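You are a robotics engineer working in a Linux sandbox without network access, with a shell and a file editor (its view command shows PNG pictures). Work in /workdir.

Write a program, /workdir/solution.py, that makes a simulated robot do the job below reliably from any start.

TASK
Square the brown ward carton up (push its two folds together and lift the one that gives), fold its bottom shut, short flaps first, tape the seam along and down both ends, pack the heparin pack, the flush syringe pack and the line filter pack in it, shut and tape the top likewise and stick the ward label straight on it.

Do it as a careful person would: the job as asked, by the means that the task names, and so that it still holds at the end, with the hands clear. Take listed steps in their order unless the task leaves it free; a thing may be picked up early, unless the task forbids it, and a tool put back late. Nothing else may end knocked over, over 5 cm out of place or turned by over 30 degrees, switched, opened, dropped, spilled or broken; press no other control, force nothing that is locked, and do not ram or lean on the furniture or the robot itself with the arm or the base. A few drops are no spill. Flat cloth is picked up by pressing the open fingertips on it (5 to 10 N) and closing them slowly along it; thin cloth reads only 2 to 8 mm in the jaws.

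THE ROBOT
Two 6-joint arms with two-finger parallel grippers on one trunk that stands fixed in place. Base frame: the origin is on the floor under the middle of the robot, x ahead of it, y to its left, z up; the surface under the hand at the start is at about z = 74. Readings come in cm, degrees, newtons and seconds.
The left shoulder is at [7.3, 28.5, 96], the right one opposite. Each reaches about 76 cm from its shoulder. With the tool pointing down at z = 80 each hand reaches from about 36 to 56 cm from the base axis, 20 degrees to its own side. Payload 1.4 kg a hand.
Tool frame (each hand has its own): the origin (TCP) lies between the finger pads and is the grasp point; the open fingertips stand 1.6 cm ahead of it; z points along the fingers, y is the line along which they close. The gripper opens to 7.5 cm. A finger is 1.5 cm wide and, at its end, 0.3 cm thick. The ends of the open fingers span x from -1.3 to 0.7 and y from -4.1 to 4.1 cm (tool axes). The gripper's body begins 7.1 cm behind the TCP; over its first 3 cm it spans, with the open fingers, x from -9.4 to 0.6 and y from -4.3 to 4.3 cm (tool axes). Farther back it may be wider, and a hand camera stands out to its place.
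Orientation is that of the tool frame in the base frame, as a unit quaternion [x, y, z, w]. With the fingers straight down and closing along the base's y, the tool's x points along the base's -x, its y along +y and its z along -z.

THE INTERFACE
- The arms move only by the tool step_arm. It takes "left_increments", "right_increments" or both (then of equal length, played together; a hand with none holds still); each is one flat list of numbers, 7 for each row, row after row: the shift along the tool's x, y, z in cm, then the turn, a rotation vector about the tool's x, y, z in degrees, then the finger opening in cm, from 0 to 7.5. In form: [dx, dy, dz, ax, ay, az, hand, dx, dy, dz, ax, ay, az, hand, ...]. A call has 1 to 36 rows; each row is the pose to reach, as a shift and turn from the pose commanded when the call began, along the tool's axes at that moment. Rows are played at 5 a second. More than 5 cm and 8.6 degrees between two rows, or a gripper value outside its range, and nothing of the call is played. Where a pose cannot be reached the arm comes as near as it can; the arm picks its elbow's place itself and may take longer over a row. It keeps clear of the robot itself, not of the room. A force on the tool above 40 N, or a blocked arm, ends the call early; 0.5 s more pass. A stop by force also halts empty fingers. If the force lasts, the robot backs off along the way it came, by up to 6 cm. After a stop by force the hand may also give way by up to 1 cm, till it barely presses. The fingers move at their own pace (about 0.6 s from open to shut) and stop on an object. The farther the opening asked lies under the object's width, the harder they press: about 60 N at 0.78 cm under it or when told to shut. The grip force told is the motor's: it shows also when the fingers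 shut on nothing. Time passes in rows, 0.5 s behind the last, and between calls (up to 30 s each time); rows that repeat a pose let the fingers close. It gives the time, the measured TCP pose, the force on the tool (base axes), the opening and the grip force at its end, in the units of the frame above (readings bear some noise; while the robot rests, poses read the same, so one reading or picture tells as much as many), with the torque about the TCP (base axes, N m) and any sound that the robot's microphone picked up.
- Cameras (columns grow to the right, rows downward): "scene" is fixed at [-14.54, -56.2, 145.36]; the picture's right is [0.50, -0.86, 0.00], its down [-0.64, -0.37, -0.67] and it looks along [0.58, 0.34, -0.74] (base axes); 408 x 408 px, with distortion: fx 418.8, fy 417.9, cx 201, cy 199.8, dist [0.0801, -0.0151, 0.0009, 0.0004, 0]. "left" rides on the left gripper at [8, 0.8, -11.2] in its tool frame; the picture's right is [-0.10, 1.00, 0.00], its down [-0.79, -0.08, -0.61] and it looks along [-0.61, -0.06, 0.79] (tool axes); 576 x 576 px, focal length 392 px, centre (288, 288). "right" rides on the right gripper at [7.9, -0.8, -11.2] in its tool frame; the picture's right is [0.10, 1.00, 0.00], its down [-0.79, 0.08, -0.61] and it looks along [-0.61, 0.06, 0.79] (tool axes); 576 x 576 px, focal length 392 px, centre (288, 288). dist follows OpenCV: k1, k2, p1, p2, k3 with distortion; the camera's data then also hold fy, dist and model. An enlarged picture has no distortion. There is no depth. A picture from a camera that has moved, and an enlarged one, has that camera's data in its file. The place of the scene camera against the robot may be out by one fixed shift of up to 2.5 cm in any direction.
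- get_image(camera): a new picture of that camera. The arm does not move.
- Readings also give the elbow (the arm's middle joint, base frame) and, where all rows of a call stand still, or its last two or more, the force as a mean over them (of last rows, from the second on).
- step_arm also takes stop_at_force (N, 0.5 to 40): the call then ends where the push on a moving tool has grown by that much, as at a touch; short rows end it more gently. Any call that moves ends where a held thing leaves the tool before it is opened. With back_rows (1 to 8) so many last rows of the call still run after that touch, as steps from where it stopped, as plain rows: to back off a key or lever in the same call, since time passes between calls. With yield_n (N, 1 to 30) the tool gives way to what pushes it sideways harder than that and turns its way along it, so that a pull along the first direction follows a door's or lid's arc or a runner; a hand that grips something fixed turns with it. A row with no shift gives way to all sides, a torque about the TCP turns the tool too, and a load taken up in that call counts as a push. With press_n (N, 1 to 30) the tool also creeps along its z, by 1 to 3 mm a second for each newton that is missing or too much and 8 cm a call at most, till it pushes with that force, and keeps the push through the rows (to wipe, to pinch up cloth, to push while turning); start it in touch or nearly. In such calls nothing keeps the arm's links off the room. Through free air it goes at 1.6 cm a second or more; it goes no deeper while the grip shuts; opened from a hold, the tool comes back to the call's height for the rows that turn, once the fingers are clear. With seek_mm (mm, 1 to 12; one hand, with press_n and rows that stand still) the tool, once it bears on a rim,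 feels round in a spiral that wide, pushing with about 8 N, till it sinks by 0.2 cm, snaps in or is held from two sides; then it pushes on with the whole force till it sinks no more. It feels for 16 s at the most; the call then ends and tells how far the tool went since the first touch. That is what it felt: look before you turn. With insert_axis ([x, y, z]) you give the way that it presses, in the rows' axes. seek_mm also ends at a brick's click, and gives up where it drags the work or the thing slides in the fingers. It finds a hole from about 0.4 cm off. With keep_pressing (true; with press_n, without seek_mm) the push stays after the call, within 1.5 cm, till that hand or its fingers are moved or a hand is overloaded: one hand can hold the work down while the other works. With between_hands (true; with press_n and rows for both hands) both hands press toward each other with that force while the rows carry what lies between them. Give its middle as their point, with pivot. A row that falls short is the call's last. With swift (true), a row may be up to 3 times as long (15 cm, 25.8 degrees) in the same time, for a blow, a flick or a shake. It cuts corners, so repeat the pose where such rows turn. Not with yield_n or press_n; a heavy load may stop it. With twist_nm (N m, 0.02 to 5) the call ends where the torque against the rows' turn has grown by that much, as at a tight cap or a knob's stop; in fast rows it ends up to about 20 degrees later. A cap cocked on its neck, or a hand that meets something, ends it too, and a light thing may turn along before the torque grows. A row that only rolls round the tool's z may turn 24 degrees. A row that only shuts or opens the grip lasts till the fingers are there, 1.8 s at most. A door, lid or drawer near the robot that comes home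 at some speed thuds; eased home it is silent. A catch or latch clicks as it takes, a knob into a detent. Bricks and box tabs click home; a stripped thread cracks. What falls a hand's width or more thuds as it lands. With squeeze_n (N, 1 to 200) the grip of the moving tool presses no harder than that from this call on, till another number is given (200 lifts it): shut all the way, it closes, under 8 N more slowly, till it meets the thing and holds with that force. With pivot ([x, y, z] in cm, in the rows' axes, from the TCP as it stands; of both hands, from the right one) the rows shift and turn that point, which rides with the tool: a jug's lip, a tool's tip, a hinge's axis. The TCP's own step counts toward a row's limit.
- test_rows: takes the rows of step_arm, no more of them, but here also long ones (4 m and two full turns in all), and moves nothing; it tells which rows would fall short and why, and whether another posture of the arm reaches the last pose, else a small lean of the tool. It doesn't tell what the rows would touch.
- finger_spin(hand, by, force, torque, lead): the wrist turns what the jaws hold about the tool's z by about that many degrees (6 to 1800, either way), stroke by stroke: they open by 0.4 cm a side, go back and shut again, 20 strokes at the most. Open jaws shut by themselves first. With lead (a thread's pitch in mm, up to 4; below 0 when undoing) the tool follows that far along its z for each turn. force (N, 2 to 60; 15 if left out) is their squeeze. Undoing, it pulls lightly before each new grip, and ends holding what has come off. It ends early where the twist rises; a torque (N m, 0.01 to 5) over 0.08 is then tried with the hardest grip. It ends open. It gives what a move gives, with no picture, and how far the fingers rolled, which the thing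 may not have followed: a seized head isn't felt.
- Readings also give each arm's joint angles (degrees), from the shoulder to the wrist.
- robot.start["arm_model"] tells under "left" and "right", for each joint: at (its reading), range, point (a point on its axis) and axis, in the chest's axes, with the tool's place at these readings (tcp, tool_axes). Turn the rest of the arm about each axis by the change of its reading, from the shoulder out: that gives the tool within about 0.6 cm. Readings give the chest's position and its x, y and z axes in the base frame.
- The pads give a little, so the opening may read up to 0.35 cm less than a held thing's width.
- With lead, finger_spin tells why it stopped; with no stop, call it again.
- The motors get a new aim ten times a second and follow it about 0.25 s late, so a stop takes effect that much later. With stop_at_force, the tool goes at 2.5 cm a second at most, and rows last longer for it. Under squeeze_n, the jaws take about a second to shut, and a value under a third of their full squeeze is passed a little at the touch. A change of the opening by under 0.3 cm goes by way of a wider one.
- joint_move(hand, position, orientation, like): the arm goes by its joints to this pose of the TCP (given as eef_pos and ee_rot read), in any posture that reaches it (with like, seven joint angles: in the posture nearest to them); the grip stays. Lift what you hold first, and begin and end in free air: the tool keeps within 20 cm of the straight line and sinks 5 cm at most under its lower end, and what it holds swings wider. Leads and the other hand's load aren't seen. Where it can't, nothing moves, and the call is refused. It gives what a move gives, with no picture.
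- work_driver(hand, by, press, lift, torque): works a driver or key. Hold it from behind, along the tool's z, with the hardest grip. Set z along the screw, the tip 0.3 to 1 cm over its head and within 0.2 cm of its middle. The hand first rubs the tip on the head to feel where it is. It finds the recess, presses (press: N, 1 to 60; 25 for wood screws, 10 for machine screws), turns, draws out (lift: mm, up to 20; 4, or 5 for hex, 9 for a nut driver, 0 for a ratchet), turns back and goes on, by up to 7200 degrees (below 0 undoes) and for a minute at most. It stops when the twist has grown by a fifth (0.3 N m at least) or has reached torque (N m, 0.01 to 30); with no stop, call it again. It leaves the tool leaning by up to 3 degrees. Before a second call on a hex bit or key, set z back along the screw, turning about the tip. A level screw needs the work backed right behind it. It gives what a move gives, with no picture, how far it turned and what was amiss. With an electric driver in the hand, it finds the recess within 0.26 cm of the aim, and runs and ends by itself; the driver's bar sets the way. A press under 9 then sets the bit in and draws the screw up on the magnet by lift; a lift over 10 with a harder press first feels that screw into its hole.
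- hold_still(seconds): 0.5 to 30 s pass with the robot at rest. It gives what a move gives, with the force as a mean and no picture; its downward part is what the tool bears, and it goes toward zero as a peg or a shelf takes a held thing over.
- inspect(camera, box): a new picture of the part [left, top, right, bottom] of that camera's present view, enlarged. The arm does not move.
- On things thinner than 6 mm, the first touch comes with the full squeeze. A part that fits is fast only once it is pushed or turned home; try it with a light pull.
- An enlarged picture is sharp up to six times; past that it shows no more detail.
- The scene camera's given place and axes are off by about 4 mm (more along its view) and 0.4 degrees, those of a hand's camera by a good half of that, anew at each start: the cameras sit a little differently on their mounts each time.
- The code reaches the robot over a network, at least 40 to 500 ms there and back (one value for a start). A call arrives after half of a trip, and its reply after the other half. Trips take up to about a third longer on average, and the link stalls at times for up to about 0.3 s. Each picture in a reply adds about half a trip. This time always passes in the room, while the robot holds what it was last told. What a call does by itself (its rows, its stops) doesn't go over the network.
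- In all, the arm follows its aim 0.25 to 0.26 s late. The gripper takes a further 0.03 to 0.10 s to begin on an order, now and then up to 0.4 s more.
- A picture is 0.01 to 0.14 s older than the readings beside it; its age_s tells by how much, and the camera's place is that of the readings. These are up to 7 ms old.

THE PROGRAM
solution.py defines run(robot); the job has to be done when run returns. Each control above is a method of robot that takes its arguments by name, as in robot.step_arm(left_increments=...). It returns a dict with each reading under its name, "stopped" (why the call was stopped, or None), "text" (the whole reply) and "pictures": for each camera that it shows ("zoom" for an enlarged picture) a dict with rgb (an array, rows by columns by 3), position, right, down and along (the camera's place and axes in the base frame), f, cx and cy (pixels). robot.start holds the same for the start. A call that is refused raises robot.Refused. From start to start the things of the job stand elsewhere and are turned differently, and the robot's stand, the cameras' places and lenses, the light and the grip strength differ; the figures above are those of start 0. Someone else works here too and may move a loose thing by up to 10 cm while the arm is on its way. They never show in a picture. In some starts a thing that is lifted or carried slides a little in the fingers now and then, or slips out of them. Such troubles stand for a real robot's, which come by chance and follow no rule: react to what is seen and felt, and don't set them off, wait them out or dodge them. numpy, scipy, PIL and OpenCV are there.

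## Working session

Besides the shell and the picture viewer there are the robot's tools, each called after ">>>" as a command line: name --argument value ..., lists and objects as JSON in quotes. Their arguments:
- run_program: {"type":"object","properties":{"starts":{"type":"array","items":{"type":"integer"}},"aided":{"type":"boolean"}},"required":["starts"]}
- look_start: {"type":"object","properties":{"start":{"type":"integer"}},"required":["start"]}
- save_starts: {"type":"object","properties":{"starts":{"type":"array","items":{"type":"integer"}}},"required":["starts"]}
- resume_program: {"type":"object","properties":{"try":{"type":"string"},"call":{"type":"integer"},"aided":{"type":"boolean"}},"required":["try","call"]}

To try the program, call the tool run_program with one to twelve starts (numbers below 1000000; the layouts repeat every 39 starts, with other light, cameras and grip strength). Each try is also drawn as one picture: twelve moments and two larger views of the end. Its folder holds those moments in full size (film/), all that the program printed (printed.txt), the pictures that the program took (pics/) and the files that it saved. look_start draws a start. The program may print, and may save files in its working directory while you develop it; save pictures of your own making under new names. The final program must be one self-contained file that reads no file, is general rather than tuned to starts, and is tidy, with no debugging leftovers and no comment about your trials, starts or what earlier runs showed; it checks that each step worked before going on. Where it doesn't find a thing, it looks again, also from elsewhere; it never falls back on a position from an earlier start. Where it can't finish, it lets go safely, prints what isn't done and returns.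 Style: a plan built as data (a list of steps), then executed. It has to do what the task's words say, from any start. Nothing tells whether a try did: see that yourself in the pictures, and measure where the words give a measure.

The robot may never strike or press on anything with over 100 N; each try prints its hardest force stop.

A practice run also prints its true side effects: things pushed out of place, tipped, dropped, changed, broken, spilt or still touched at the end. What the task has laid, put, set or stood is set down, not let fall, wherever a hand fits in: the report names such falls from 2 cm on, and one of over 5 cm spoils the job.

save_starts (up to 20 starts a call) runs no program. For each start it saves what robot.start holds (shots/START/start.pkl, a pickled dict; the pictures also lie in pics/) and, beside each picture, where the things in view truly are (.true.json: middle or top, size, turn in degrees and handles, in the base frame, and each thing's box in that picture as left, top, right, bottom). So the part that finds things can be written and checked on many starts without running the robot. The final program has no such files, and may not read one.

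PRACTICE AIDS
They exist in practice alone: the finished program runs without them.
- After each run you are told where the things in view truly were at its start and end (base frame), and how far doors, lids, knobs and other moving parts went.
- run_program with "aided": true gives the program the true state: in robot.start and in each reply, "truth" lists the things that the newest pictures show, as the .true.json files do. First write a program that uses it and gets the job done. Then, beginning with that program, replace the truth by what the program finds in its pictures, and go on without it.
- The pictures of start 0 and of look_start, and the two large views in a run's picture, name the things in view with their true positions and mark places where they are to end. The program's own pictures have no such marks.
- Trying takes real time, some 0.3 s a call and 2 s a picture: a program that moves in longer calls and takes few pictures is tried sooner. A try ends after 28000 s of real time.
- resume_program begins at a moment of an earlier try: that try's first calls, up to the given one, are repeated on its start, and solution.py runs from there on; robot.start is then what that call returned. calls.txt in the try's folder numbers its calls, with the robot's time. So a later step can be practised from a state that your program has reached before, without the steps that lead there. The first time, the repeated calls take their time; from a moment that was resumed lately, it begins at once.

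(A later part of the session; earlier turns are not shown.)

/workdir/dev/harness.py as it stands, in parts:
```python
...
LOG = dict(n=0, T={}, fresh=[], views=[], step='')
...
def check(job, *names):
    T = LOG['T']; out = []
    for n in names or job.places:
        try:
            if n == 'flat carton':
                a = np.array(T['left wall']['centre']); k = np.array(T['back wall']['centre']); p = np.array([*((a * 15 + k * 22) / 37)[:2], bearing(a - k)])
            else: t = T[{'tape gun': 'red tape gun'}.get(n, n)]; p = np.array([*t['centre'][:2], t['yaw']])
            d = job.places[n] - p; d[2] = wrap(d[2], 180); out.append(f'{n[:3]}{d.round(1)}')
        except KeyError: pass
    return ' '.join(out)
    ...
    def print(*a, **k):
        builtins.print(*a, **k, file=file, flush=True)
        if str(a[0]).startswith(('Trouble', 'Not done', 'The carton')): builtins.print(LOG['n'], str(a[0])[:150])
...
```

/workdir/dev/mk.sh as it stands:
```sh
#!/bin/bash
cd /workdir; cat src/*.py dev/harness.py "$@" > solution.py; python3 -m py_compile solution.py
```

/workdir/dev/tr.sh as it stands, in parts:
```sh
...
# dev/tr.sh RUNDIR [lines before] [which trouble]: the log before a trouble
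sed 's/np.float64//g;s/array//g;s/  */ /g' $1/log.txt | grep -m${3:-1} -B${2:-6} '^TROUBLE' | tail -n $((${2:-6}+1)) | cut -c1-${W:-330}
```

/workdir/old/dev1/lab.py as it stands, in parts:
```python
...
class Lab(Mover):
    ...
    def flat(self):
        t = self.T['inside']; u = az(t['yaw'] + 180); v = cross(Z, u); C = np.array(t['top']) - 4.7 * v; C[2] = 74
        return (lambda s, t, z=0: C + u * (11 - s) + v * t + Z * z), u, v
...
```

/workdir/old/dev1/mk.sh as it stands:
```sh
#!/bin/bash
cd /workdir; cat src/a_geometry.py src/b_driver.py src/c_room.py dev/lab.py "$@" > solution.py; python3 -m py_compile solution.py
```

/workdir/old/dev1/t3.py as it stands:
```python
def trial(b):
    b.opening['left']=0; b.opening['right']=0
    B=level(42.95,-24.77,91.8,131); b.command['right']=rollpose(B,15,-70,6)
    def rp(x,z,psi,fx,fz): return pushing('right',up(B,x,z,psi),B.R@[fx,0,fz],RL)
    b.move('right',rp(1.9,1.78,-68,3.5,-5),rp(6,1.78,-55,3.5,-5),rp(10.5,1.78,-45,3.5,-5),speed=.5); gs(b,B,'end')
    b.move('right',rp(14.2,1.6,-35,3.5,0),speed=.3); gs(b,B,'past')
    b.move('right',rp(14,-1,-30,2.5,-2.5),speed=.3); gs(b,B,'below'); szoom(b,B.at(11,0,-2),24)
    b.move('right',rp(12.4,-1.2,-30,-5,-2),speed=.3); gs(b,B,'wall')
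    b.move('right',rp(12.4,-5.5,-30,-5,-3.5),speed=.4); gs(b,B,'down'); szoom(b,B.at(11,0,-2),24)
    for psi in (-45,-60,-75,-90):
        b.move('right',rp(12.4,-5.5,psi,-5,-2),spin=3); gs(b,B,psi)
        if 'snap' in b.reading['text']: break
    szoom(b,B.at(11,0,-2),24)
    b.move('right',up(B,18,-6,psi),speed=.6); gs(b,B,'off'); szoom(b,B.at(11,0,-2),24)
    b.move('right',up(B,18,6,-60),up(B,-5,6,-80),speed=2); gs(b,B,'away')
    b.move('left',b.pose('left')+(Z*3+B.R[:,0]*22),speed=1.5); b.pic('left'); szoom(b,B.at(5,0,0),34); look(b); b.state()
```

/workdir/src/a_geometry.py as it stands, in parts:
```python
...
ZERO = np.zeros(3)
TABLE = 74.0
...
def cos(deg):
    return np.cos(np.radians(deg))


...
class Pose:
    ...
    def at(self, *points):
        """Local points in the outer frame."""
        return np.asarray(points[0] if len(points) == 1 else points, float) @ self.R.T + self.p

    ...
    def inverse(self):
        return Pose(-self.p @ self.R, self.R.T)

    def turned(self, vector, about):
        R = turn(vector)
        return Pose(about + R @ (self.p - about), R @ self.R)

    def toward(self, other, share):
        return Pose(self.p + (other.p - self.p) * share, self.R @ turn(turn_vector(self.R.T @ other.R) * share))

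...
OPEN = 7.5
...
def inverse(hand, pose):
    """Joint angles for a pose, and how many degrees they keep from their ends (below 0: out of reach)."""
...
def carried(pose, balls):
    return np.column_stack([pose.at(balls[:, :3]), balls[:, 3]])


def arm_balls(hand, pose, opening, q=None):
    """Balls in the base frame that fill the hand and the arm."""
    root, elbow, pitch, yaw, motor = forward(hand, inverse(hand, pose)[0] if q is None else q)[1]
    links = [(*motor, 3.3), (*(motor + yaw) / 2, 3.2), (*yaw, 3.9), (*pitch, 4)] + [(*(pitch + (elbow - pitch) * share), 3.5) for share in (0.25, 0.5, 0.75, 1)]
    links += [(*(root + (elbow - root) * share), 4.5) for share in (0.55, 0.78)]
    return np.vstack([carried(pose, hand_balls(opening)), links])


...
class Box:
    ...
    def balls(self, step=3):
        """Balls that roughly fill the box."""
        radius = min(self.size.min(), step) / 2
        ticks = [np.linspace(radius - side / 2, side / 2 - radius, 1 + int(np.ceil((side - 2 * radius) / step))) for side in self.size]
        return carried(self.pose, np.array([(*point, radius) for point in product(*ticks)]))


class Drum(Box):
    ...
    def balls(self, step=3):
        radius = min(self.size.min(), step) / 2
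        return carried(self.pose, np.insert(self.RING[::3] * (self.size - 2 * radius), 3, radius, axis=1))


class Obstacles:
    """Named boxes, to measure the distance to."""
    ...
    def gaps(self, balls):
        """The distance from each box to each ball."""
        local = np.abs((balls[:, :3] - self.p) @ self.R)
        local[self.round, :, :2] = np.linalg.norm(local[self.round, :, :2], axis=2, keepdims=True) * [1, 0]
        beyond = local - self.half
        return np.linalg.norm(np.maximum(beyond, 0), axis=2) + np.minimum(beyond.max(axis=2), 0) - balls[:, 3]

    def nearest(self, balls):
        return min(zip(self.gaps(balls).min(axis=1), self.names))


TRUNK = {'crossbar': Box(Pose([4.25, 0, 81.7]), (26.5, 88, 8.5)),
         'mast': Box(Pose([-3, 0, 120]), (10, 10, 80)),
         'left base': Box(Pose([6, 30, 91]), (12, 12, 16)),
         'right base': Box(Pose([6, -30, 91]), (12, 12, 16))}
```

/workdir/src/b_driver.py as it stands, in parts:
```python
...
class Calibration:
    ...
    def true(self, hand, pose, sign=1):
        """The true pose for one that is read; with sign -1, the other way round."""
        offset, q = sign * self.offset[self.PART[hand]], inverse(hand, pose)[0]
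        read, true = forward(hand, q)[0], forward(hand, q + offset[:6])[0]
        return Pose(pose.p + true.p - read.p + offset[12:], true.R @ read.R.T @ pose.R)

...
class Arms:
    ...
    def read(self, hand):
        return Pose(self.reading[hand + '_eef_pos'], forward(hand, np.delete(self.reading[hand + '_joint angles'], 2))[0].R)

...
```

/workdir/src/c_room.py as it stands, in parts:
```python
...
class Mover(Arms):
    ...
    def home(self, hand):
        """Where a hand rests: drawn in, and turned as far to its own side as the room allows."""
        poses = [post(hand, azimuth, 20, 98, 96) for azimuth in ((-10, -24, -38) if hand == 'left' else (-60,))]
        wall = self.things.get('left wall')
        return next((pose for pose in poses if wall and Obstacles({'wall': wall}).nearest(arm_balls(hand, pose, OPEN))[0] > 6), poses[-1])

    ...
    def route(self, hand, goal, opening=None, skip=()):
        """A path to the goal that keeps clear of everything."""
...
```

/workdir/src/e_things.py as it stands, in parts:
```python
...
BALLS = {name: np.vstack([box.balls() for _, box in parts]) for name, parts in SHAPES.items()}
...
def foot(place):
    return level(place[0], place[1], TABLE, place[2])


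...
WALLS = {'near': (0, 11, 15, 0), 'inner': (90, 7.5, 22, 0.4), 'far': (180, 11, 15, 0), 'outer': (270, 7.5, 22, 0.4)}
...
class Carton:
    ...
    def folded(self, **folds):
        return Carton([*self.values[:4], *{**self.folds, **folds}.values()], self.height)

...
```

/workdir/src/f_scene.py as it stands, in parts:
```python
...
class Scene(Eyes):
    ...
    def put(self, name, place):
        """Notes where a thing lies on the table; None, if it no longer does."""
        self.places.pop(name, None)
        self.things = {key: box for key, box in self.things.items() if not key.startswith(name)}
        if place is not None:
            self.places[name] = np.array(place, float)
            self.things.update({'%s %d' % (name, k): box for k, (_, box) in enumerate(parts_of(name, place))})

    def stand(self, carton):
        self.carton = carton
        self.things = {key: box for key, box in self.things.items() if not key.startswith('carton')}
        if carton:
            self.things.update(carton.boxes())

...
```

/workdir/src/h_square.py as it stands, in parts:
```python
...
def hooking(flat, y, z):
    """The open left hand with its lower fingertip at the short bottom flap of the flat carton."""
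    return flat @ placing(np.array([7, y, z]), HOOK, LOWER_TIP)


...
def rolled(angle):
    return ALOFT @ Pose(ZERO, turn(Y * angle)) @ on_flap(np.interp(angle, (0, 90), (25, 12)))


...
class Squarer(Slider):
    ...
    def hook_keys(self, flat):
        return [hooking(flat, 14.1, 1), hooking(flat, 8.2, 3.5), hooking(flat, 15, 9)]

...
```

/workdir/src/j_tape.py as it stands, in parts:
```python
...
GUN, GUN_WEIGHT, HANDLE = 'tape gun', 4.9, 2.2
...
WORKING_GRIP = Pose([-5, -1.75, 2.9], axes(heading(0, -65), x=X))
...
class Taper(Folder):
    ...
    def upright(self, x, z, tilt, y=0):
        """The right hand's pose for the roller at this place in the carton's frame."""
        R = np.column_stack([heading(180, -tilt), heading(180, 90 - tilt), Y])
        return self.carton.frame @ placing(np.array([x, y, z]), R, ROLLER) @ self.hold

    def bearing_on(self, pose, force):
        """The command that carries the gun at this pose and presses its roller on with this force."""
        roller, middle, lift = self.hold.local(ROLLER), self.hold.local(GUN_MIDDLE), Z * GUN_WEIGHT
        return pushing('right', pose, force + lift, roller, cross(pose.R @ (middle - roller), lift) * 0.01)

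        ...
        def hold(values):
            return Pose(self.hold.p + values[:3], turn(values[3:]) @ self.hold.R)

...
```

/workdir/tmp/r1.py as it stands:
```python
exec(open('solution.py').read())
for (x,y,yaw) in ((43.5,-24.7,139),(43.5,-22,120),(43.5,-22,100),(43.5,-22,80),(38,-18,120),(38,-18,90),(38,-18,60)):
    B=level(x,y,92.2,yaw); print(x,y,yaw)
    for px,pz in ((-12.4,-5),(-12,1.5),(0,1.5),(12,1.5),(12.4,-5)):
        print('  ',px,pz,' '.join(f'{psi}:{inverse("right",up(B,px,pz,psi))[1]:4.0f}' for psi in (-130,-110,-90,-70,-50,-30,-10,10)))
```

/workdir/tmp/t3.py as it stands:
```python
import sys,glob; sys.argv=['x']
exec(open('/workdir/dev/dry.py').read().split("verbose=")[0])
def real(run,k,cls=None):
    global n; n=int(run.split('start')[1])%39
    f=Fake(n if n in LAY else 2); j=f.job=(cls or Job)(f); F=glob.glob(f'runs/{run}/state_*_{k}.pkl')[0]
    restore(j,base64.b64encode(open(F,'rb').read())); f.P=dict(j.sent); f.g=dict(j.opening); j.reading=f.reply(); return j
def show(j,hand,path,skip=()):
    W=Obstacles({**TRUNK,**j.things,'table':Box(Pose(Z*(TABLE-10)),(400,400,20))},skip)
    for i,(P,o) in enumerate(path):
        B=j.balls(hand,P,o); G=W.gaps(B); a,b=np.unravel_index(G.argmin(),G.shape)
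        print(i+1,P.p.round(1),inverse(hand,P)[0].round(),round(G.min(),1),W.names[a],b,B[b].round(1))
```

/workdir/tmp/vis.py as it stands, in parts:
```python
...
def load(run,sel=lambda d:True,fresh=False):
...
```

```bash
cd /workdir; dev/mk.sh dev/r1.py; cat > tmp/t4.py <<'E'
exec(open('/workdir/tmp/t3.py').read())
for run,k in (('093_start19',14),('092_start5',5),('093_start20',14)):
    j=real(run,k)
    j.held,j.hold=GUN,WORKING_GRIP; j.held_width=HANDLE; j.load['right']=carried(WORKING_GRIP.inverse(),BALLS[GUN]); j.put(GUN,None)
    j.stand(j.carton.folded(**dict.fromkeys(WALLS,90)))
    j.command['right']=j.bearing_on(j.upright(8,7,88,7),ZERO); j.command['left']=j.home('left'); j.opening['right']=0
    j.too_close=lambda *a:None
    j.width=lambda h:2.1
    goal=foot(j.gun_stage)@j.hold+Z*5
    path=j.route('right',goal)
    print(run,j.gun_stage, LOG['T']['red tape gun']['centre'])
    for i,(P,o) in enumerate(path):
        G=P@j.hold.inverse()
        W=Obstacles({**TRUNK,**j.things,'table':Box(Pose(Z*(TABLE-10)),(400,400,20))},()); B=j.balls('right',P,o); g=W.gaps(B); a,b=np.unravel_index(g.argmin(),g.shape)
        if i%3==0 or i>24: print(i+1,P.p.round(0),'nose',G.R[:,0].round(2),'up',G.R[:,2].round(2),round(g.min(),1),W.names[a])
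E
OMP_NUM_THREADS=1 python3 tmp/t4.py; python3 - <<'E'
import pickle
for r in ('093_start19','093_start13','092_start5'):
    D=pickle.load(open(f'/workdir/runs/{r}/views.pkl','rb')); last=None
    for d in D:
        t=d['T'].get('red tape gun')
        if t and 'red tape gun' in d['fresh'] and t['centre'][2]<80:
            s=([round(v) for v in t['centre']],t['yaw'],t['tilt'])
            if s!=last: print(r,d['n'],s)
            last=s
E
```

```text
093_start19 [ 16.22 -56.23 -24.69] [16.9, -55.7, 76.9]
1 [ 40. -21. 111.] nose [ 0.03  0.02 -1.  ] up [-0.74 -0.67 -0.03] 5.6 carton inner flap
4 [ 41. -27. 108.] nose [-0.15  0.18 -0.97] up [-0.9  -0.44  0.06] 3.7 carton inner flap
7 [ 40. -32. 105.] nose [-0.23  0.4  -0.89] up [-0.97 -0.18  0.17] 3.6 carton inner flap
10 [ 38. -37. 103.] nose [-0.19  0.62 -0.76] up [-0.95  0.07  0.3 ] 4.2 carton inner flap
13 [ 36. -42. 100.] nose [-0.04  0.8  -0.6 ] up [-0.85  0.29  0.44] 5.2 carton inner flap
16 [ 33. -46.  98.] nose [ 0.19  0.88 -0.43] up [-0.69  0.44  0.58] 6.7 carton inner flap
19 [ 30. -49.  96.] nose [ 0.47  0.84 -0.27] up [-0.49  0.5   0.71] 6.8 right base
22 [ 26. -52.  94.] nose [ 0.73  0.67 -0.14] up [-0.29  0.48  0.82] 6.9 right base
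25 [ 22. -54.  92.] nose [ 0.92  0.4  -0.04] up [-0.13  0.39  0.91] 6.9 right base
26 [ 20. -55.  91.] nose [ 0.96  0.29 -0.02] up [-0.09  0.34  0.94] 6.9 right base
27 [ 19. -55.  90.] nose [ 0.98  0.17 -0.  ] up [-0.05  0.29  0.96] 7.0 right base
28 [ 17. -56.  90.] nose [1.   0.05 0.01] up [-0.02  0.24  0.97] 7.0 right base
29 [ 16. -56.  89.] nose [ 1.   -0.07  0.02] up [-0.    0.18  0.98] 7.0 right base
30 [ 14. -56.  88.] nose [ 0.98 -0.19  0.02] up [0.01 0.12 0.99] 7.0 right base
31 [ 12. -56.  88.] nose [ 0.95 -0.3   0.01] up [0.01 0.06 1.  ] 6.5 crossbar
32 [ 11. -56.  87.] nose [ 0.91 -0.42 -0.  ] up [ 0. -0.  1.] 5.5 crossbar
33 [ 11. -56.  84.] nose [ 0.91 -0.42  0.  ] up [-0. -0.  1.] 4.0 crossbar
34 [ 11. -56.  82.] nose [ 0.91 -0.42 -0.  ] up [ 0. -0.  1.] 3.1 crossbar
092_start5 [ 15.26 -59.7  -26.42] [14.3, -59.1, 76.9]
1 [ 30. -23. 121.] nose [ 0.1  -0.02 -1.  ] up [-0.88 -0.48 -0.07] 3.9 right base
4 [ 29. -26. 120.] nose [-0.02  0.09 -1.  ] up [-0.95 -0.32 -0.01] 4.0 right base
7 [ 31. -30. 117.] nose [-0.11  0.3  -0.95] up [-0.99 -0.07  0.1 ] 4.6 right base
10 [ 33. -35. 113.] nose [-0.11  0.52 -0.85] up [-0.96  0.18  0.23] 4.7 carton inner flap
13 [ 33. -40. 110.] nose [ 0.01  0.7  -0.71] up [-0.85  0.38  0.37] 4.2 carton inner flap
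16 [ 32. -44. 107.] nose [ 0.21  0.81 -0.55] up [-0.68  0.52  0.51] 3.7 carton inner flap
19 [ 30. -49. 103.] nose [ 0.45  0.8  -0.39] up [-0.48  0.58  0.65] 3.1 carton inner wall
22 [ 27. -53. 100.] nose [ 0.7   0.68 -0.23] up [-0.29  0.56  0.78] 6.5 carton inner wall
25 [ 23. -56.  96.] nose [ 0.89  0.44 -0.11] up [-0.12  0.46  0.88] 6.9 right base
26 [ 21. -57.  95.] nose [ 0.94  0.34 -0.08] up [-0.08  0.42  0.91] 6.9 right base
27 [ 20. -58.  94.] nose [ 0.97  0.24 -0.05] up [-0.04  0.36  0.93] 7.0 right base
28 [ 18. -58.  93.] nose [ 0.99  0.12 -0.03] up [-0.01  0.31  0.95] 7.0 right base
29 [ 17. -59.  92.] nose [ 1.    0.01 -0.01] up [0.01 0.25 0.97] 7.0 right base
30 [ 15. -59.  90.] nose [ 0.99 -0.11  0.  ] up [0.02 0.18 0.98] 7.0 right base
31 [ 13. -59.  89.] nose [ 0.97 -0.22  0.01] up [0.02 0.12 0.99] 7.0 right base
32 [ 12. -59.  88.] nose [ 0.94 -0.34  0.01] up [0.01 0.06 1.  ] 7.0 right base
33 [ 10. -59.  87.] nose [ 0.9  -0.44 -0.  ] up [0. 0. 1.] 6.8 other work
34 [ 10. -59.  84.] nose [ 0.9  -0.44 -0.  ] up [0. 0. 1.] 5.2 other work
35 [ 10. -59.  82.] nose [ 0.9  -0.44 -0.  ] up [0. 0. 1.] 3.5 other work
093_start20 [ 17.45 -55.67 -23.63] [16.9, -55.0, 76.9]
1 [ 34. -24. 114.] nose [ 0.1  -0.03 -0.99] up [-0.87 -0.48 -0.07] 4.0 right base
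4 [ 33. -28. 112.] nose [-0.02  0.09 -1.  ] up [-0.95 -0.32 -0.01] 3.8 right base
7 [ 34. -32. 109.] nose [-0.12  0.31 -0.94] up [-0.99 -0.06  0.1 ] 4.5 right base
10 [ 34. -37. 105.] nose [-0.1   0.54 -0.83] up [-0.96  0.18  0.24] 4.2 carton inner flap
13 [ 34. -41. 102.] nose [ 0.02  0.73 -0.69] up [-0.84  0.38  0.38] 3.8 carton inner flap
16 [ 32. -45.  99.] nose [ 0.23  0.83 -0.52] up [-0.67  0.52  0.53] 3.6 carton inner flap
19 [ 29. -49.  95.] nose [ 0.48  0.81 -0.34] up [-0.47  0.57  0.68] 3.4 carton inner flap
22 [ 26. -52.  92.] nose [ 0.73  0.66 -0.19] up [-0.27  0.53  0.8 ] 4.6 carton inner wall
25 [ 22. -54.  89.] nose [ 0.91  0.4  -0.07] up [-0.11  0.42  0.9 ] 7.0 right base
26 [ 21. -55.  88.] nose [ 0.96  0.29 -0.05] up [-0.07  0.37  0.93] 7.0 right base
27 [ 19. -55.  87.] nose [ 0.98  0.18 -0.02] up [-0.04  0.31  0.95] 7.0 right base
28 [ 18. -55.  86.] nose [ 1.    0.07 -0.01] up [-0.01  0.25  0.97] 7.0 right base
29 [ 16. -56.  85.] nose [ 1.   -0.05  0.01] up [0.01 0.19 0.98] 6.2 crossbar
30 [ 15. -56.  84.] nose [ 0.99 -0.17  0.01] up [0.01 0.13 0.99] 5.1 crossbar
31 [ 14. -55.  83.] nose [ 0.96 -0.29  0.01] up [0.01 0.06 1.  ] 3.9 crossbar
32 [ 12. -55.  82.] nose [ 0.92 -0.4  -0.  ] up [ 0. -0.  1.] 2.8 crossbar
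093_start19 2 ([13, -56, 77], -35.0, 0)
093_start19 99 ([16, -55, 77], -25.0, 0)
093_start19 286 ([17, -56, 77], -22.0, 0)
093_start19 669 ([33, -59, 77], 17.0, 0)
093_start13 2 ([18, -41, 77], -43.0, 0)
093_start13 108 ([23, -48, 77], -43.0, 0)
093_start13 120 ([34, -43, 77], 47.0, 0)
093_start13 252 ([34, -48, 77], 54.0, 0)
093_start13 332 ([33, -44, 77], 47.0, 0)
092_start5 2 ([17, -63, 77], -47.0, 0)
092_start5 82 ([14, -59, 77], -27.0, 0)
092_start5 273 ([41, -69, 77], 57.0, 176)
```

```bash
cd /workdir; cat src/h_square.py
```

```text
# ---------------------------------------------------------------- making room, and squaring the carton up

BODY = Box(Pose(Z * 2), (25, 19, 4)).balls()
FOOTPRINT = np.vstack([BODY, [(x, 9.5 * cos(a), 12.5 + 9.5 * sin(a), 3) for x in (-9, -3, 3, 9) for a in range(0, 360, 30)]])
WORK_ROOM = np.array([(-16, 0, 8, 4), (-18, 0, 15, 6), (-18, 0, 22, 6), (17, 0, 7, 4), (20, 0, 13, 6)], float)
TURN_ROOM = np.array([(-17, 0, 11, 5), (-24, 7, 14, 7), (20, 0, 13, 6)], float)
DWELL = 24  # rows for which a fold is held, so that it springs back less
LOWER_TIP = np.array([-0.3, -OPEN / 2, 1.6])
HOOK = axes(heading(-98, -48), x=heading(-8))


def hooking(flat, y, z):
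    """The open left hand with its lower fingertip at the short bottom flap of the flat carton."""
    return flat @ placing(np.array([7, y, z]), HOOK, LOWER_TIP)


def on_flap(bend):
    """The left hand on that flap, seen from the flap's wall: x along the wall from its crease, y toward the flap, z outward."""
    return Pose([3.5, 5.3, 0], turn(X * bend)) @ Pose([0, 6.5, 0], axes(heading(-98), x=X))


ALOFT = placing(np.array([44, -6, 107.0]), turn(Z * 50) @ turn(X * 10), on_flap(25).p)


def rolled(angle):
    return ALOFT @ Pose(ZERO, turn(Y * angle)) @ on_flap(np.interp(angle, (0, 90), (25, 12)))


def standing(site):
    """The left hand on the flap of the carton that stands at this site."""
    return site @ Pose([11, -7.5, 12.6], np.column_stack([Y, Z, X])) @ on_flap(26)


class Squarer(Slider):
    flap_raised = False

    def packs_near(self, balls, margin=1.0):
        packs = [name for name in PACKS if name in self.places]
        return [name for name in packs if Obstacles({name: self.things[name + ' 0']}).nearest(balls)[0] < margin]

    def choose_sites(self):
        """Where the carton is to stand for taping, and where for being turned over and packed: in good reach and clear of what stays."""
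        fixed, gun = Obstacles(self.things, ('pack', 'flat carton', 'gun')), Obstacles({key: self.things[key] for key in self.things if 'gun' in key})
        gauge = self.gauge('left', 2, ('pack', 'flat carton', 'gun', 'arm'))

        def cost(place, body, ends, farthest):
            frame = foot(place)
            body, ends = carried(frame, body), carried(frame, ends)
            room = min(fixed.nearest(body)[0] - 1, fixed.nearest(ends)[0], gun.nearest(body)[0] - 1, self.desk.margin(body[:, :3]).min() + 2)
            left, right = np.hypot(*(frame.at(X * 11) - shoulder('left'))[:2]), np.hypot(*(frame.p - shoulder('right'))[:2])
            return (max(0, 2 - room) * 2 + max(0, left - farthest) * 0.8 + max(0, 34 - right) * 0.8 + max(0, right - 38) * 0.6
                    + len(self.packs_near(body)) * 0.15)

        def for_taping(place):
            return cost(place, BODY, WORK_ROOM, 53.5) + np.hypot(place[0] - 41, place[1] + 24) * 0.1 + abs(place[2] - 124) * 0.15

        def for_turning(place):
            return cost(place, FOOTPRINT, TURN_ROOM, 57) + np.hypot(*(place - self.site)[:2]) * 0.1 + abs(place[2] - 108) * 0.05

        def for_twisting(place):
            carton = Carton([*place, 0, 0, 0, 0, 0], ON_BOTTOM)
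            _, last, grips = PINCHES['outer']
            room = max(gauge([carton.flap('outer', fold) @ grip for fold in (last, 50, 0)])[0] for _, grip in grips)
            return for_turning(place) + max(0, 1.5 - room) * 3

        spots = list(product(np.arange(32, 49, 1.5), np.arange(-36, -5, 1.5)))
        self.site = min((np.r_[spot, yaw] for spot in spots for yaw in (120, 124, 128)), key=for_taping)
        self.turn_site = min(sorted((np.r_[spot, yaw] for spot in spots for yaw in (90, 96, 102, 108, 114)), key=for_turning)[:80], key=for_twisting)
        print('   sites', self.site, self.turn_site, round(for_taping(self.site), 1), round(for_turning(self.turn_site), 1), round(for_twisting(self.turn_site), 1))  #dev

    def claim(self):
        """Balls that fill what the carton needs at its sites."""
        return np.vstack([carried(foot(self.site), BODY), carried(foot(self.turn_site), np.vstack([FOOTPRINT, TURN_ROOM]))])

    def hook_keys(self, flat):
        return [hooking(flat, 14.1, 1), hooking(flat, 8.2, 3.5), hooking(flat, 15, 9)]

    def choose_bench(self, chosen):
        """Where the flat carton has to lie for the left hand to get at its flap: where it is, else as chosen before, else anew."""
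        here = self.places['flat carton']
        gauge = self.gauge('left', OPEN, ('pack', 'flat carton', 'table', 'arm'))
        if gauge(self.hook_keys(foot(here)))[0] > 0.9:
            return here
        if chosen is not None and np.hypot(*(chosen - here)[:2]) > 3:
            return chosen
        fixed, best = Obstacles(self.things, ('pack', 'flat carton')), (np.inf, None)
        for shift in sorted(product(range(-10, 19, 2), range(-20, 21, 2), range(-64, 33, 8)), key=lambda s: np.hypot(s[0], s[1]) + abs(s[2]) * 0.4):
            cost, flat = (np.hypot(*shift[:2]) + abs(shift[2]) * 0.4) * 0.1, foot(here + shift)
            if cost > best[0]:
                break
            room = min(gauge(self.hook_keys(flat), 1)[0], self.desk.margin(flat.p) - 8)
            if room > 1:
                balls = carried(flat, BALLS['flat carton'])
                room = min(room, fixed.nearest(balls)[0] + 1)
                best = min(best, (cost + max(0, 2.2 - room) * 2 + 0.5 * len(self.packs_near(balls)), tuple(here + shift)))
        if best[1] is None:
            raise Trouble('there is no place to square the carton')
        return np.array(best[1])

    def make_room(self):
        self.choose_sites()
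        chosen = None
        for _ in range(7):
            chosen = self.choose_bench(chosen)
            here, bench = foot(self.places['flat carton']), foot(chosen)
            frames = [here.toward(bench, share) for share in np.linspace(0, 1, 12)]
            moving = max(here.gap(bench)) > 0.1
            zones = [self.claim()] + [arm_balls('left', pose, OPEN) for pose in self.hook_keys(bench)]
            zones += [carried(frame, BALLS['flat carton']) for frame in frames[5::2] if moving]
            print('   bench', bench.p[:2], round(bench.yaw), moving)  #dev
            if self.clear_packs(np.vstack(zones)):
                continue
            if not moving:
                return
            self.slide('flat carton', frames, 8)
        raise Trouble('the flat carton does not slide to where it can be squared')

    def clear_packs(self, zone, names=PACKS):
        """Slides the packs out of the zone, and to where they can be fetched once the carton stands. True, if any had to move."""
        carton = Carton([*self.turn_site, 0, 0, 0, 0, 0], ON_BOTTOM).boxes()

        def fit(name):
            def accept(frame, slack):
                return (Obstacles({name: parts_of(name, frame)[0][1]}).nearest(zone)[0] > 0.8 + 1.7 * slack
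                        and self.slide_choice(name, [frame], extra=carton)[2] > 0.6 + 0.8 * slack)
            return accept

        amiss = [name for name in names if not fit(name)(foot(self.places[name]), 0)]
        for name in sorted(amiss, key=lambda name: -self.desk.frame.local(self.middle(name))[1]):
            self.shift_until(name, fit(name))
        return bool(amiss)

    def pin(self):
        """Finds the flat carton anew and pins it down with the right hand. Returns its frame and the right hand's pose."""
        for _ in range(3):
            self.rest('right')
            self.arrive('left', hooking(foot(self.places['flat carton']), 17, 8), OPEN)
            if self.locate('flat carton', 'left', self.look('left')) < 1.5:
                break
            self.make_room()
        flat = foot(self.places['flat carton'])
        self.travel('left', hooking(flat, 16, 7), OPEN)
        ways = postures('right', flat.p, range(-45, 46, 15), (50, 60, 70, 80), pitch=80) + postures('right', flat.p, (0,), (90,), range(-90, 91, 30))
        choices = [(cost + abs(x - 7) * 0.1 + abs(y + 2) * 0.1, placing(flat.at(x, y, 0.9), R, TIP)) for x in (7, 3, -1) for y in (-2, -5) for cost, R in ways]
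        hands = np.vstack([arm_balls('left', pose, OPEN) for pose in self.hook_keys(flat)])
        pin = self.choose('right', choices, lambda pose: [pose + Z * 0.5, pose + Z * 4], opening=OPEN, skip=('flat carton', 'table'), other=hands, enough=1.6)
        self.arrive('right', pin + Z * 4, OPEN)
        self.move('right', pin + Z, pushing('right', pin, -Z * 16), speed=1)
        print('   pin', flat.local(pin.at(TIP)))  #dev
        return flat, pin

    def nudge_flap(self, flat, height):
        """Presses the fingertip against the flap's edge and carries it up, so that it stays a little raised. False, if it met no edge."""
        def on_edge(bend, force):
            pose = hooking(flat, 5.3 + 7.1 * cos(bend), height + 7.1 * sin(bend))
            return pushing('left', pose, flat.R @ turn(X * bend) @ [0, -force, min(3, bend / 6)], LOWER_TIP)

        for y in (13.9, 13.2):
            self.move('left', hooking(flat, y, height), speed=0.6)
            self.settle('left', within=0.05)
        self.move('left', hooking(flat, 12.3, height), on_edge(0, 3), speed=0.4)
        tip = flat.local(self.pose('left').at(LOWER_TIP))
        truth('edge', round(height, 2), tip)  #dev
        met = tip[1] > 12
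        if met:
            self.move('left', *[on_edge(bend, 5 - bend / 16) for bend in range(4, 41, 6)], speed=0.5)
            peek(self, 'nudged', flat.local(self.pose('left').at(LOWER_TIP)))  #dev
        self.move('left', hooking(flat, 15, self.command['left'].at(LOWER_TIP)[2] - TABLE + 0.5), speed=1)
        return met

    def pinch_flap(self, flat, floor):
        """Hooks the raised flap up and shuts the fingers on it. Returns their opening."""
        self.move('left', hooking(flat, 14.2, floor + 1.3), speed=1.5)
        self.settle('left', tries=1)
        self.move('left', *[hooking(flat, 5.3 + r * cos(a), floor + 1.3 + r * sin(a)) for a, r in ((0, 6.4), (15, 5.6), (30, 4.8), (42, 3.9))], speed=0.5)
        start = self.command['left']
        self.play({'left': [(start @ Pose(Y * -3.6 * k / 8), OPEN * (1 - k / 8)) for k in range(1, 9)]}, squeeze_n=20)
        width = self.grip('left', 0)
        peek(self, 'pinched', round(width, 2))  #dev
        return width

    def take_flap(self):
        """The right hand pins the carton while the left one feels for the upper flap's edge, from above, and pinches that flap."""
        heights = list(np.arange(1.0, 0.2, -0.12))
        while heights:
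            flat, pin = self.pin()
            self.move('left', hooking(flat, 14.2, 1.4), speed=2)
            self.settle('left', tries=1)
            floor = 1.1 - self.touch('left', hooking(flat, 14.2, 1.1), -Z, LOWER_TIP)
            self.move('left', hooking(flat, 14.2, floor + 1.5))
            print('   floor', round(floor, 2))  #dev
            while heights and not self.flap_raised:
                self.flap_raised = self.nudge_flap(flat, floor + heights.pop(0))
            self.flap_raised = held = 0.1 < self.pinch_flap(flat, floor) < 0.52
            if not held:
                self.move('left', self.command['left'], self.command['left'] @ Pose(Z * -7), opening=3, speed=1.5, rows=3)
            self.move('right', pin + Z * 3, pin + Z * 7)
            if held:
                return
        raise Trouble('the flap of the flat carton could not be pinched')

    def swing_flap(self, *goals, **options):
        self.move('left', *goals, **options)
        if self.width('left') < 0.1:
            raise Slip('the carton has slipped from the fingers')

    def open_out(self, flat):
        """Lifts the carton by that flap and turns its wall up, while the right hand holds the opposite fold back."""
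        under = max(0, 19 - flat.at(-18.5, 12.6, 0)[0])
        tipped = self.command['left'].turned(flat.R[:, 1] * -14, flat.at(X * -18.5))
        lifted = tipped + flat.R[:, 0] * min(12, under / cos(flat.yaw))
        self.swing_flap(tipped, lifted, lifted + Z * 8, speed=1.5, spin=3)
        self.swing_flap(rolled(0), speed=2, spin=4)
        peek(self, 'aloft', ALOFT.at(7.5, 0, 0), ALOFT.at(-11, 0, 0))  #dev
        stop = placing(ALOFT.at(-18, 3, 0), pointing(30, 50), TIP)
        self.travel('right', stop + Z * 6, 0)
        self.move('right', stop, speed=1.5)
        for angles in ((20, 45, 70, 90), (147,) * DWELL, (75,)):
            self.swing_flap(*map(rolled, angles), spin=5)
            peek(self, 'rolled', angles[-1])  #dev
        self.move('right', stop + Z * 4, post('right', -30, 28, 110, 52))
        self.rest('right')

    def set_down(self):
        site = foot(self.site) @ level(0, 3, 0, -9)
        over = standing(site) + (Z * 6 + site.R[:, 0] * 4)
        self.swing_flap(rolled(75).toward(over, 0.5) + Z * 4, over, speed=2, spin=5)
        peek(self, 'hanging', site.at(11, 0, 12.6), site.at(-11, 0, 12.6))  #dev
        self.move('left', standing(site) + Z * 1.5, standing(site) - Z * 0.3, speed=1)
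        peek(self, 'down')  #dev
        self.play({'left': [(self.command['left'], opening) for opening in (1, 1, 1.6, 1.6, 2.5, 2.5, 4, 4)]})
        self.stand(Carton([*self.site, -6, -22, 0, 0, 0], ON_FLAPS))
        self.move('left', self.command['left'] @ Pose(Z * -6))
        self.find_carton()

    def square_up(self):
        if self.carton:
            return
        if self.flap_raised:
            self.locate('flat carton', 'right')
        self.make_room()
        self.take_flap()
        self.rest('right')
        place = self.places['flat carton']
        self.put('flat carton', None)
        try:
            self.open_out(foot(place))
            self.set_down()
        finally:
            if not self.carton:
                self.put('flat carton', place)
```

```bash
cd /workdir; for n in 21 23; do echo "--$n"; sed 's/np.float64//g;s/array//g;s/  */ /g' runs/093_start$n/log.txt | cut -c1-250 | head -22; done
```

```text
--21
== 0 survey #16 98s cpu 19 fla[-0.3 -0.1 0.7] tap[-0.1 -0.6 0.5] war[-0.5 0.1 -1. ] hep[-0.2 0. 0.2] flu[-0.3 0.2 0.6] lin[-0.3 -0.1 0.3]
 sites [ 41. -24. 124.] [ 42.5 -24. 108. ] 0.3 0.4 0.4
 bench [ 33.59 -39.83] 34 True
 slide line filter pack right [ 41.57 -10.68] [55.07 -9.18] 0 room 4.2
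 touch 0.2 0.14 touch 0.5 0.44 touch 0.8 0.55 touch 1.1 0.66 slide heparin pack right [ 57.87 -29.68] [ 59.37 -19.18] 0 room 3.3
 touch 0.2 0.39 touch 0.5 0.55 touch 0.8 0.61 touch 1.1 0.74 touch 1.4 0.8 bench [ 33.59 -39.83] 34 True
 slide flat carton right [ 31.59 -43.83] [ 33.59 -39.83] -40 room 4.8
 touch 0.2 0.21 touch 0.5 0.56 touch 0.8 0.76 touch 1.1 0.83 touch 1.4 0.93 bench [ 33.59 -39.83] 34 True
 slide flat carton right [ 33.64 -43.03] [ 33.59 -39.83] -26 room 5.4
 touch 0.2 0.06 touch 0.5 0.38 touch 0.8 0.7 touch 1.1 0.77 bench [ 39.82 -34.82] 57 True
 slide flat carton right [ 35.82 -40.82] [ 39.82 -34.82] 0 room 5.0
 touch 0.2 0.03 touch 0.5 0.38 touch 0.8 0.7 touch 1.1 0.8 touch 1.4 0.85 bench [ 39.5 -35.51] 58 False
 pin [-1. -5. 0.9]
 touch 0.2 0.33 touch 0.5 0.39 touch 0.8 0.49 floor 0.51
#98 edge 1.51 [ 7.21 12.55 1.24] [43.7, -29.2, 74.2] -122.0 0 lw=2 rw=2
#100 nudged [ 7.64 10.73 5.92] l[45.8, -26.3, 74.8] r[34.0, -44.9, 74.4] b[35.9, -41.9, 75.1] [43.9, -29.3, 74.2] -122.0 0 lbf=-38 lw=2 rw=2
#107 pinched 0.3 l[46.4, -26.4, 74.9] r[34.1, -44.7, 74.4] b[36.1, -41.8, 75.0] [44.4, -29.4, 74.3] -124.0 1 lbf=-45 lw=2 rw=2
Trouble while trying to square the carton up: the left hand does not reach that far
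TROUBLE 109 Trouble ['square_up:1563', 'open_out:1528', 'swing_flap:1519', 'move:411', 'play:364', 'rows:350', 'for_motors:337']
 sites [ 41. -24. 124.] [ 42.5 -24. 108. ] 0.0 0.2 0.2
 bench [ 40.54 -36.42] 54 False
 pin [-1. -5. 0.9]
--23
== 0 survey #16 111s cpu 17 fla[ 0.1 -0.2 0.1] tap[-0.1 -0. -0. ] war[ 0.1 -0.3 0.9] hep[ 0.4 -0.2 0.5] flu[ 0.5 -0.2 0. ] lin[ 0. -0.2 -0.4]
 sites [ 41. -24. 124.] [ 39.5 -24. 96. ] 0.2 0.8 0.8
 bench [ 39.24 -22.64] 56 True
 slide line filter pack right [ 55.95 -24.99] [ 61.95 -24.99] 0 room 4.5
 touch 0.2 0.26 touch 0.5 0.58 touch 0.8 0.71 touch 1.1 0.83 touch 1.4 0.89 bench [ 39.24 -22.64] 56 True
 slide flat carton right [ 35.24 -22.64] [ 39.24 -22.64] -16 room 5.1
 touch 0.2 0.22 touch 0.5 0.48 touch 0.8 0.87 touch 1.1 0.99 touch 1.4 1.05 bench [ 38.3 -22.65] 60 False
 sites [ 41. -24. 124.] [ 39.5 -24. 96. ] 0.0 0.8 0.8
 bench [ 37.91 -24.32] 58 False
 ! 49 ["left hand out of reach, approached as far as the arm can: row 1 (row 1: the arm would meet the robot's body; short by 0.4 cm and 1.0 degrees)"]
Trouble while trying to square the carton up: left hand out of reach, approached as far as the arm can: row 1 (row 1: the arm would meet the robot's body; short by 0.4 cm and 1.0 degrees)
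TROUBLE 49 Trouble ['square_up:1558', 'take_flap:1502', 'pin:1453', 'arrive:597', 'settle:425', 'play:376']
 sites [ 41. -24. 124.] [ 39.5 -24. 96. ] 0.0 0.8 0.8
 bench [ 37.91 -24.32] 58 False
 ! 52 ["left hand out of reach, approached as far as the arm can: row 16 (row 16: the arm would meet the robot's body; short by 0.5 cm and 1.0 degrees)"]
Trouble while trying to square the carton up: left hand out of reach, approached as far as the arm can: row 16 (row 16: the arm would meet the robot's body; short by 0.5 cm and 1.0 degrees)
TROUBLE 52 Trouble ['square_up:1558', 'take_flap:1502', 'pin:1453', 'arrive:596', 'travel:593', 'play:376']
 sites [ 41. -24. 124.] [ 39.5 -24. 96. ] 0.0 0.8 0.8
 bench [ 37.91 -24.32] 58 False
 ! 55 ["left hand out of reach, approached as far as the arm can: row 16 (row 16: the arm would meet the robot's body; short by 0.6 cm and 2.0 degrees)"]
Trouble while trying to square the carton up: left hand out of reach, approached as far as the arm can: row 16 (row 16: the arm would meet the robot's body; short by 0.6 cm and 2.0 degrees)
TROUBLE 55 Trouble ['square_up:1558', 'take_flap:1502', 'pin:1453', 'arrive:596', 'travel:593', 'play:376']
```

```bash
cd /workdir; sed -n '/^def arm_balls/,/^class Obstacles/p' src/a_geometry.py; grep -n "TRUNK" -A6 src/a_geometry.py | head -30; cat > tmp/t4.py <<'E'
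exec(open('/workdir/tmp/t3.py').read())
j=real('093_start23',1); j.put('flat carton',[37.91,-24.32,58]); flat=foot(j.places['flat carton'])
show(j,'left',[(P,OPEN) for P in j.hook_keys(flat)+[hooking(flat,17,8),hooking(flat,16,7)]],('table','flat','pack'))
print(j.calibration.offset[:15])
for P in j.hook_keys(flat)+[hooking(flat,17,8),hooking(flat,16,7)]:
    Q=j.calibration.true('left',P,-1); print(inverse('left',Q), Obstacles(TRUNK).nearest(arm_balls('left',Q,OPEN)))
j=real('093_start21',1); j.put('flat carton',[39.5,-35.51,58]); flat=foot(j.places['flat carton'])
P=hooking(flat,8.2,3.5)@Pose(Y*-3.6)
under = max(0, 19 - flat.at(-18.5, 12.6, 0)[0]); tipped = P.turned(flat.R[:, 1] * -14, flat.at(X * -18.5)); lifted = tipped + flat.R[:, 0] * min(12, under / cos(flat.yaw))
print(under)
for P in j.hook_keys(flat)+[P,tipped,lifted,lifted+Z*8]+[(lifted+Z*8).toward(rolled(0),s) for s in (.1,.2,.3,.5,.7,1)]: print(P.p,inverse('left',P), inverse('left',j.calibration.true('left',P,-1))[1])
E
OMP_NUM_THREADS=1 python3 tmp/t4.py; cat dev/dry.py
```

```text
def arm_balls(hand, pose, opening, q=None):
    """Balls in the base frame that fill the hand and the arm."""
    root, elbow, pitch, yaw, motor = forward(hand, inverse(hand, pose)[0] if q is None else q)[1]
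    links = [(*motor, 3.3), (*(motor + yaw) / 2, 3.2), (*yaw, 3.9), (*pitch, 4)] + [(*(pitch + (elbow - pitch) * share), 3.5) for share in (0.25, 0.5, 0.75, 1)]
    links += [(*(root + (elbow - root) * share), 4.5) for share in (0.55, 0.78)]
    return np.vstack([carried(pose, hand_balls(opening)), links])


def between(one, other):
    return (cdist(one[:, :3], other[:, :3]) - one[:, None, 3] - other[None, :, 3]).min()


CUBE = np.array([[x, y, z] for x in (-0.5, 0.5) for y in (-0.5, 0.5) for z in (-0.5, 0.5)])


class Box:
    def __init__(self, pose, size):
        self.pose, self.size = pose, np.array(size, float)

    def corners(self):
        return self.pose.at(CUBE * self.size)

    def hides(self, eye, points):
        """Which of the points lie behind the box as seen from the eye."""
        start = self.pose.local(eye)
        ray = self.pose.local(points) - start + 1e-9
        one, two = (-self.size / 2 - start) / ray, (self.size / 2 - start) / ray
        enters, leaves = np.minimum(one, two).max(axis=1), np.maximum(one, two).min(axis=1)
        return (enters < leaves) & (leaves > 0) & (enters < 1 - 0.6 / np.linalg.norm(ray, axis=1))

    def balls(self, step=3):
        """Balls that roughly fill the box."""
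        radius = min(self.size.min(), step) / 2
        ticks = [np.linspace(radius - side / 2, side / 2 - radius, 1 + int(np.ceil((side - 2 * radius) / step))) for side in self.size]
        return carried(self.pose, np.array([(*point, radius) for point in product(*ticks)]))


class Drum(Box):
    """A cylinder about the z axis."""
    RING = np.array([[cos(a) / 2, sin(a) / 2, z] for a in range(0, 360, 15) for z in (-0.5, 0.5)])

    def corners(self):
        return self.pose.at(self.RING * self.size)

    def balls(self, step=3):
        radius = min(self.size.min(), step) / 2
        return carried(self.pose, np.insert(self.RING[::3] * (self.size - 2 * radius), 3, radius, axis=1))


class Obstacles:
255:TRUNK = {'crossbar': Box(Pose([4.25, 0, 81.7]), (26.5, 88, 8.5)),
256-         'mast': Box(Pose([-3, 0, 120]), (10, 10, 80)),
257-         'left base': Box(Pose([6, 30, 91]), (12, 12, 16)),
258-         'right base': Box(Pose([6, -30, 91]), (12, 12, 16))}
1 [ 31.2 -11.8  78.7] [ 70.  41. 112. -11. 110. -67.] 1.0 crossbar 20 [ 20.1 -12.8  83.2   1.6]
2 [ 36.2 -14.9  81.2] [ 65.  45.  97.  -1. 107. -71.] 4.4 left base 41 [ 11.1  18.9 106.3   4.5]
3 [ 30.4 -11.3  86.7] [ 71.  28. 110.   4. 110. -66.] 2.3 crossbar 17 [ 19.2 -13.4  88.2   0.6]
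4 [ 28.7 -10.2  85.7] [ 73.  27. 115.   1. 111. -64.] 0.7 crossbar 17 [ 17.5 -12.3  87.2   0.6]
5 [ 29.6 -10.8  84.7] [ 72.  30. 114.  -1. 111. -65.] 0.3 crossbar 17 [ 18.3 -12.9  86.2   0.6]
[ 0.32 -0.6  -0.39  0.05 -0.22 -0.24 -0.01 -0.03 -0.01  0.03  0.04 -0.05 -0.03  0.03  0.11]
(array([ 69.68,  41.87, 111.97, -10.84, 109.76, -66.54]), np.float64(51.45737940068996)) (np.float64(1.171435547798859), 'crossbar')
(array([ 65.07,  45.65,  96.92,  -0.74, 106.9 , -70.33]), np.float64(47.67164023009744)) (np.float64(4.358462399629296), 'left base')
(array([ 70.47,  29.  , 110.62,   3.6 , 110.25, -65.87]), np.float64(52.12723760038871)) (np.float64(1.8608690985801215), 'crossbar')
(array([ 72.35,  27.65, 115.51,   0.63, 111.39, -64.28]), np.float64(53.719897377601384)) (np.float64(0.004637006819956713), 'crossbar')
(array([ 71.39,  30.33, 114.1 ,  -0.93, 110.81, -65.1 ]), np.float64(52.90486752919742)) (np.float64(0.4625071798634167), 'crossbar')
0
[ 32.76 -22.98  78.7 ] (array([ 72.61,  60.37,  72.05,  10.4 , 111.14, -64.57]), np.float64(52.26038345168274)) 51.67060411165545
[ 37.76 -26.1   81.2 ] (array([ 68.69,  70.75,  45.23,  25.72, 108.74, -67.87]), np.float64(15.46424206998978)) 15.315617869877201
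[ 32.  -22.5  86.7] (array([ 73.27,  50.68,  71.01,  21.34, 111.54, -64.01]), np.float64(50.439091091981766)) 50.26405176920491
[ 35.71 -24.38  78.79] (array([ 70.06,  65.74,  61.05,  15.29, 109.58, -66.73]), np.float64(34.64300250072239)) 34.40529458950863
[ 34.69 -26.02  84.92] (array([ 73.89,  82.63,  13.76,  53.37, 120.6 , -69.88]), np.float64(-0.12531989924963227)) -0.15406852038756824
[ 34.69 -26.02  84.92] (array([ 73.89,  82.63,  13.76,  53.37, 120.6 , -69.88]), np.float64(-0.12531989924963227)) -0.15406852038756824
[ 34.69 -26.02  92.92] (array([ 73.89,  74.06,  13.76,  61.93, 120.6 , -69.88]), np.float64(-13.091022549543538)) -13.024527242416298
[ 35.62 -24.02  94.33] (array([ 72.13,  64.21,  29.75,  52.61, 118.56, -71.81]), np.float64(4.0132215396109245)) 4.049858145882752
[ 36.55 -22.01  95.74] (array([ 70.22,  52.39,  49.58,  41.53, 116.29, -73.68]), np.float64(20.002850662486708)) 20.00200837110333
[ 37.48 -20.01  97.14] (array([ 68.14,  44.52,  61.14,  34.91, 113.78, -75.46]), np.float64(34.78424345421644)) 34.777993648785866
[ 39.35 -16.01  99.96] (array([ 63.42,  32.32,  76.51,  26.32, 107.95, -78.8 ]), np.float64(39.20363532710343)) 37.446018751668134
[ 41.21 -12.01 102.78] (array([ 57.84,  22.62,  86.32,  21.45, 100.99, -81.78]), np.float64(36.22137591737443)) 34.46279748935079
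[ 44.  -6. 107.] (array([ 47.73,  11.61,  94.09,  18.92,  88.35, -85.57]), np.float64(32.4275889943503)) 30.6676123378451
"""kinematic dry run with the truth in place of vision: python3 dev/dry.py [-v] START..."""
import sys,pickle,io,contextlib,os
os.chdir('/workdir'); exec(open('solution.py').read())
LAY=pickle.load(open('tmp/lay.pkl','rb'))
class Fake:
    class Refused(Exception): pass
    def __init__(s,n):
        s.start=pickle.load(open(f'shots/{n}/start.pkl','rb')); s.n=0; s.msgs=[]
        s.P={h:forward(h,np.delete(s.start[h+'_joint angles'],2))[0] for h in SIDE}; s.g={h:7.5 for h in SIDE}
    def reply(s):
        r={'text':'t: 0','stopped':None,'pictures':{}}
        for h in SIDE: r.update({h+'_eef_pos':s.P[h].p,h+'_joint angles':np.insert(inverse(h,s.P[h])[0],2,0),h+'_gripper_width':max(s.g[h],getattr(s,'floor',0)*(h=='right')*(len(s.job.load[h])>0)),h+'_ft_force':np.zeros(3),h+'_ft_torque':np.zeros(3)})
        return r
    def step_arm(s,**k):
        s.n+=1; rows={h:np.reshape(k[h+'_increments'],(-1,7)) for h in SIDE if h+'_increments' in k}; P0=dict(s.P); worst={}
        W=Obstacles({**TRUNK,**s.job.things,'table':Box(Pose([40,0,69]),(200,200,8))},('flat','carton','what may')+('gun',)*(sys._getframe(4).f_code.co_name in('grip','move')))
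        for i in range(len(next(iter(rows.values())))):
            for h,r in rows.items():
                P=P0[h]@Pose(r[i,:3],turn(r[i,3:6])); d,a=P.gap(s.P[h]); s.P[h]=P; s.g[h]=r[i,6]
                c={'reach':inverse(h,P)[1]/5-.3,'row':min(5-d,8.6-a)}
                B=s.job.balls(h,P,r[i,6]); tip=np.linalg.norm(B[:,:3]-P.p,axis=1)<2+r[i,6]/2
                g,n=W.nearest(B[~tip]); c[n]=g
                c['arm']=between(B,arm_balls(OTHER[h],s.P[OTHER[h]],s.g[OTHER[h]]))-2
                for n,v in c.items():
                    if v<min(0,worst.get((h,n),0)): worst[h,n]=v
        if worst:
            st=[f for f in traceback.extract_stack() if f.name not in('call','play','move','step_arm','travel','arrive')][-1]
            s.msgs.append(f'{st.name}:{st.lineno} '+', '.join(f'{h[0]} {n} {v:.1f}' for (h,n),v in worst.items()))
        return s.reply()
    def other(s,**k): s.n+=1; return s.reply()
    get_image=inspect=hold_still=other
def peek(*a,**k): pass
truth=carton_miss=gun_miss=label_miss=label_on=peek
def snapshot(job,k): pickle.dump(({a:b for a,b in job.__dict__.items() if a!='robot'},job.robot.P,job.robot.g),open(f'tmp/dry/{n}_{k}.pkl','wb'))
FROM,TO=int(os.environ.get('FROM',0)),int(os.environ.get('TO',99))
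exec(open('dev/fake.py').read())
verbose='-v' in sys.argv
for n in [int(a) for a in sys.argv[1:] if a!='-v'] or [n for n in LAY if FULL(LAY[n])]:
    f=Fake(n); f.job=Dry(f); f.job.truth=LAY[n]; out=io.StringIO(); t=time.time(); LOG['n']=0
    if FROM:
        if not os.path.exists(f'tmp/dry/{n}_{FROM}.pkl'): print(n,'no state'); continue
        d,f.P,f.g=pickle.load(open(f'tmp/dry/{n}_{FROM}.pkl','rb')); f.job.__dict__.update(d)
    with contextlib.redirect_stdout(sys.stdout if verbose else out):
        for k,(w,name,*a) in list(enumerate(PLAN))[FROM:TO]:
            LOG['step']=name
            try: getattr(f.job,name)(*a)
            except Trouble as e: print('TROUBLE',k,name,e,[f'{q.name}:{q.lineno}' for q in traceback.extract_tb(e.__traceback__)][2:]); break
            snapshot(f.job,k+1)
    L=out.getvalue().splitlines(); keep=[l.strip()[:220] for l in L if 'TROUBLE' in l or (os.environ.get('SHOW') and any(w in l for w in os.environ['SHOW'].split(',')))]
    print(n,getattr(f.job,'site',''),f.n,getattr(f,'tests',0),f'{time.time()-t:.0f}s',sum('slide' in l for l in L),'|'.join(keep),'|'.join(dict.fromkeys(f.msgs))[:400],flush=True)
```

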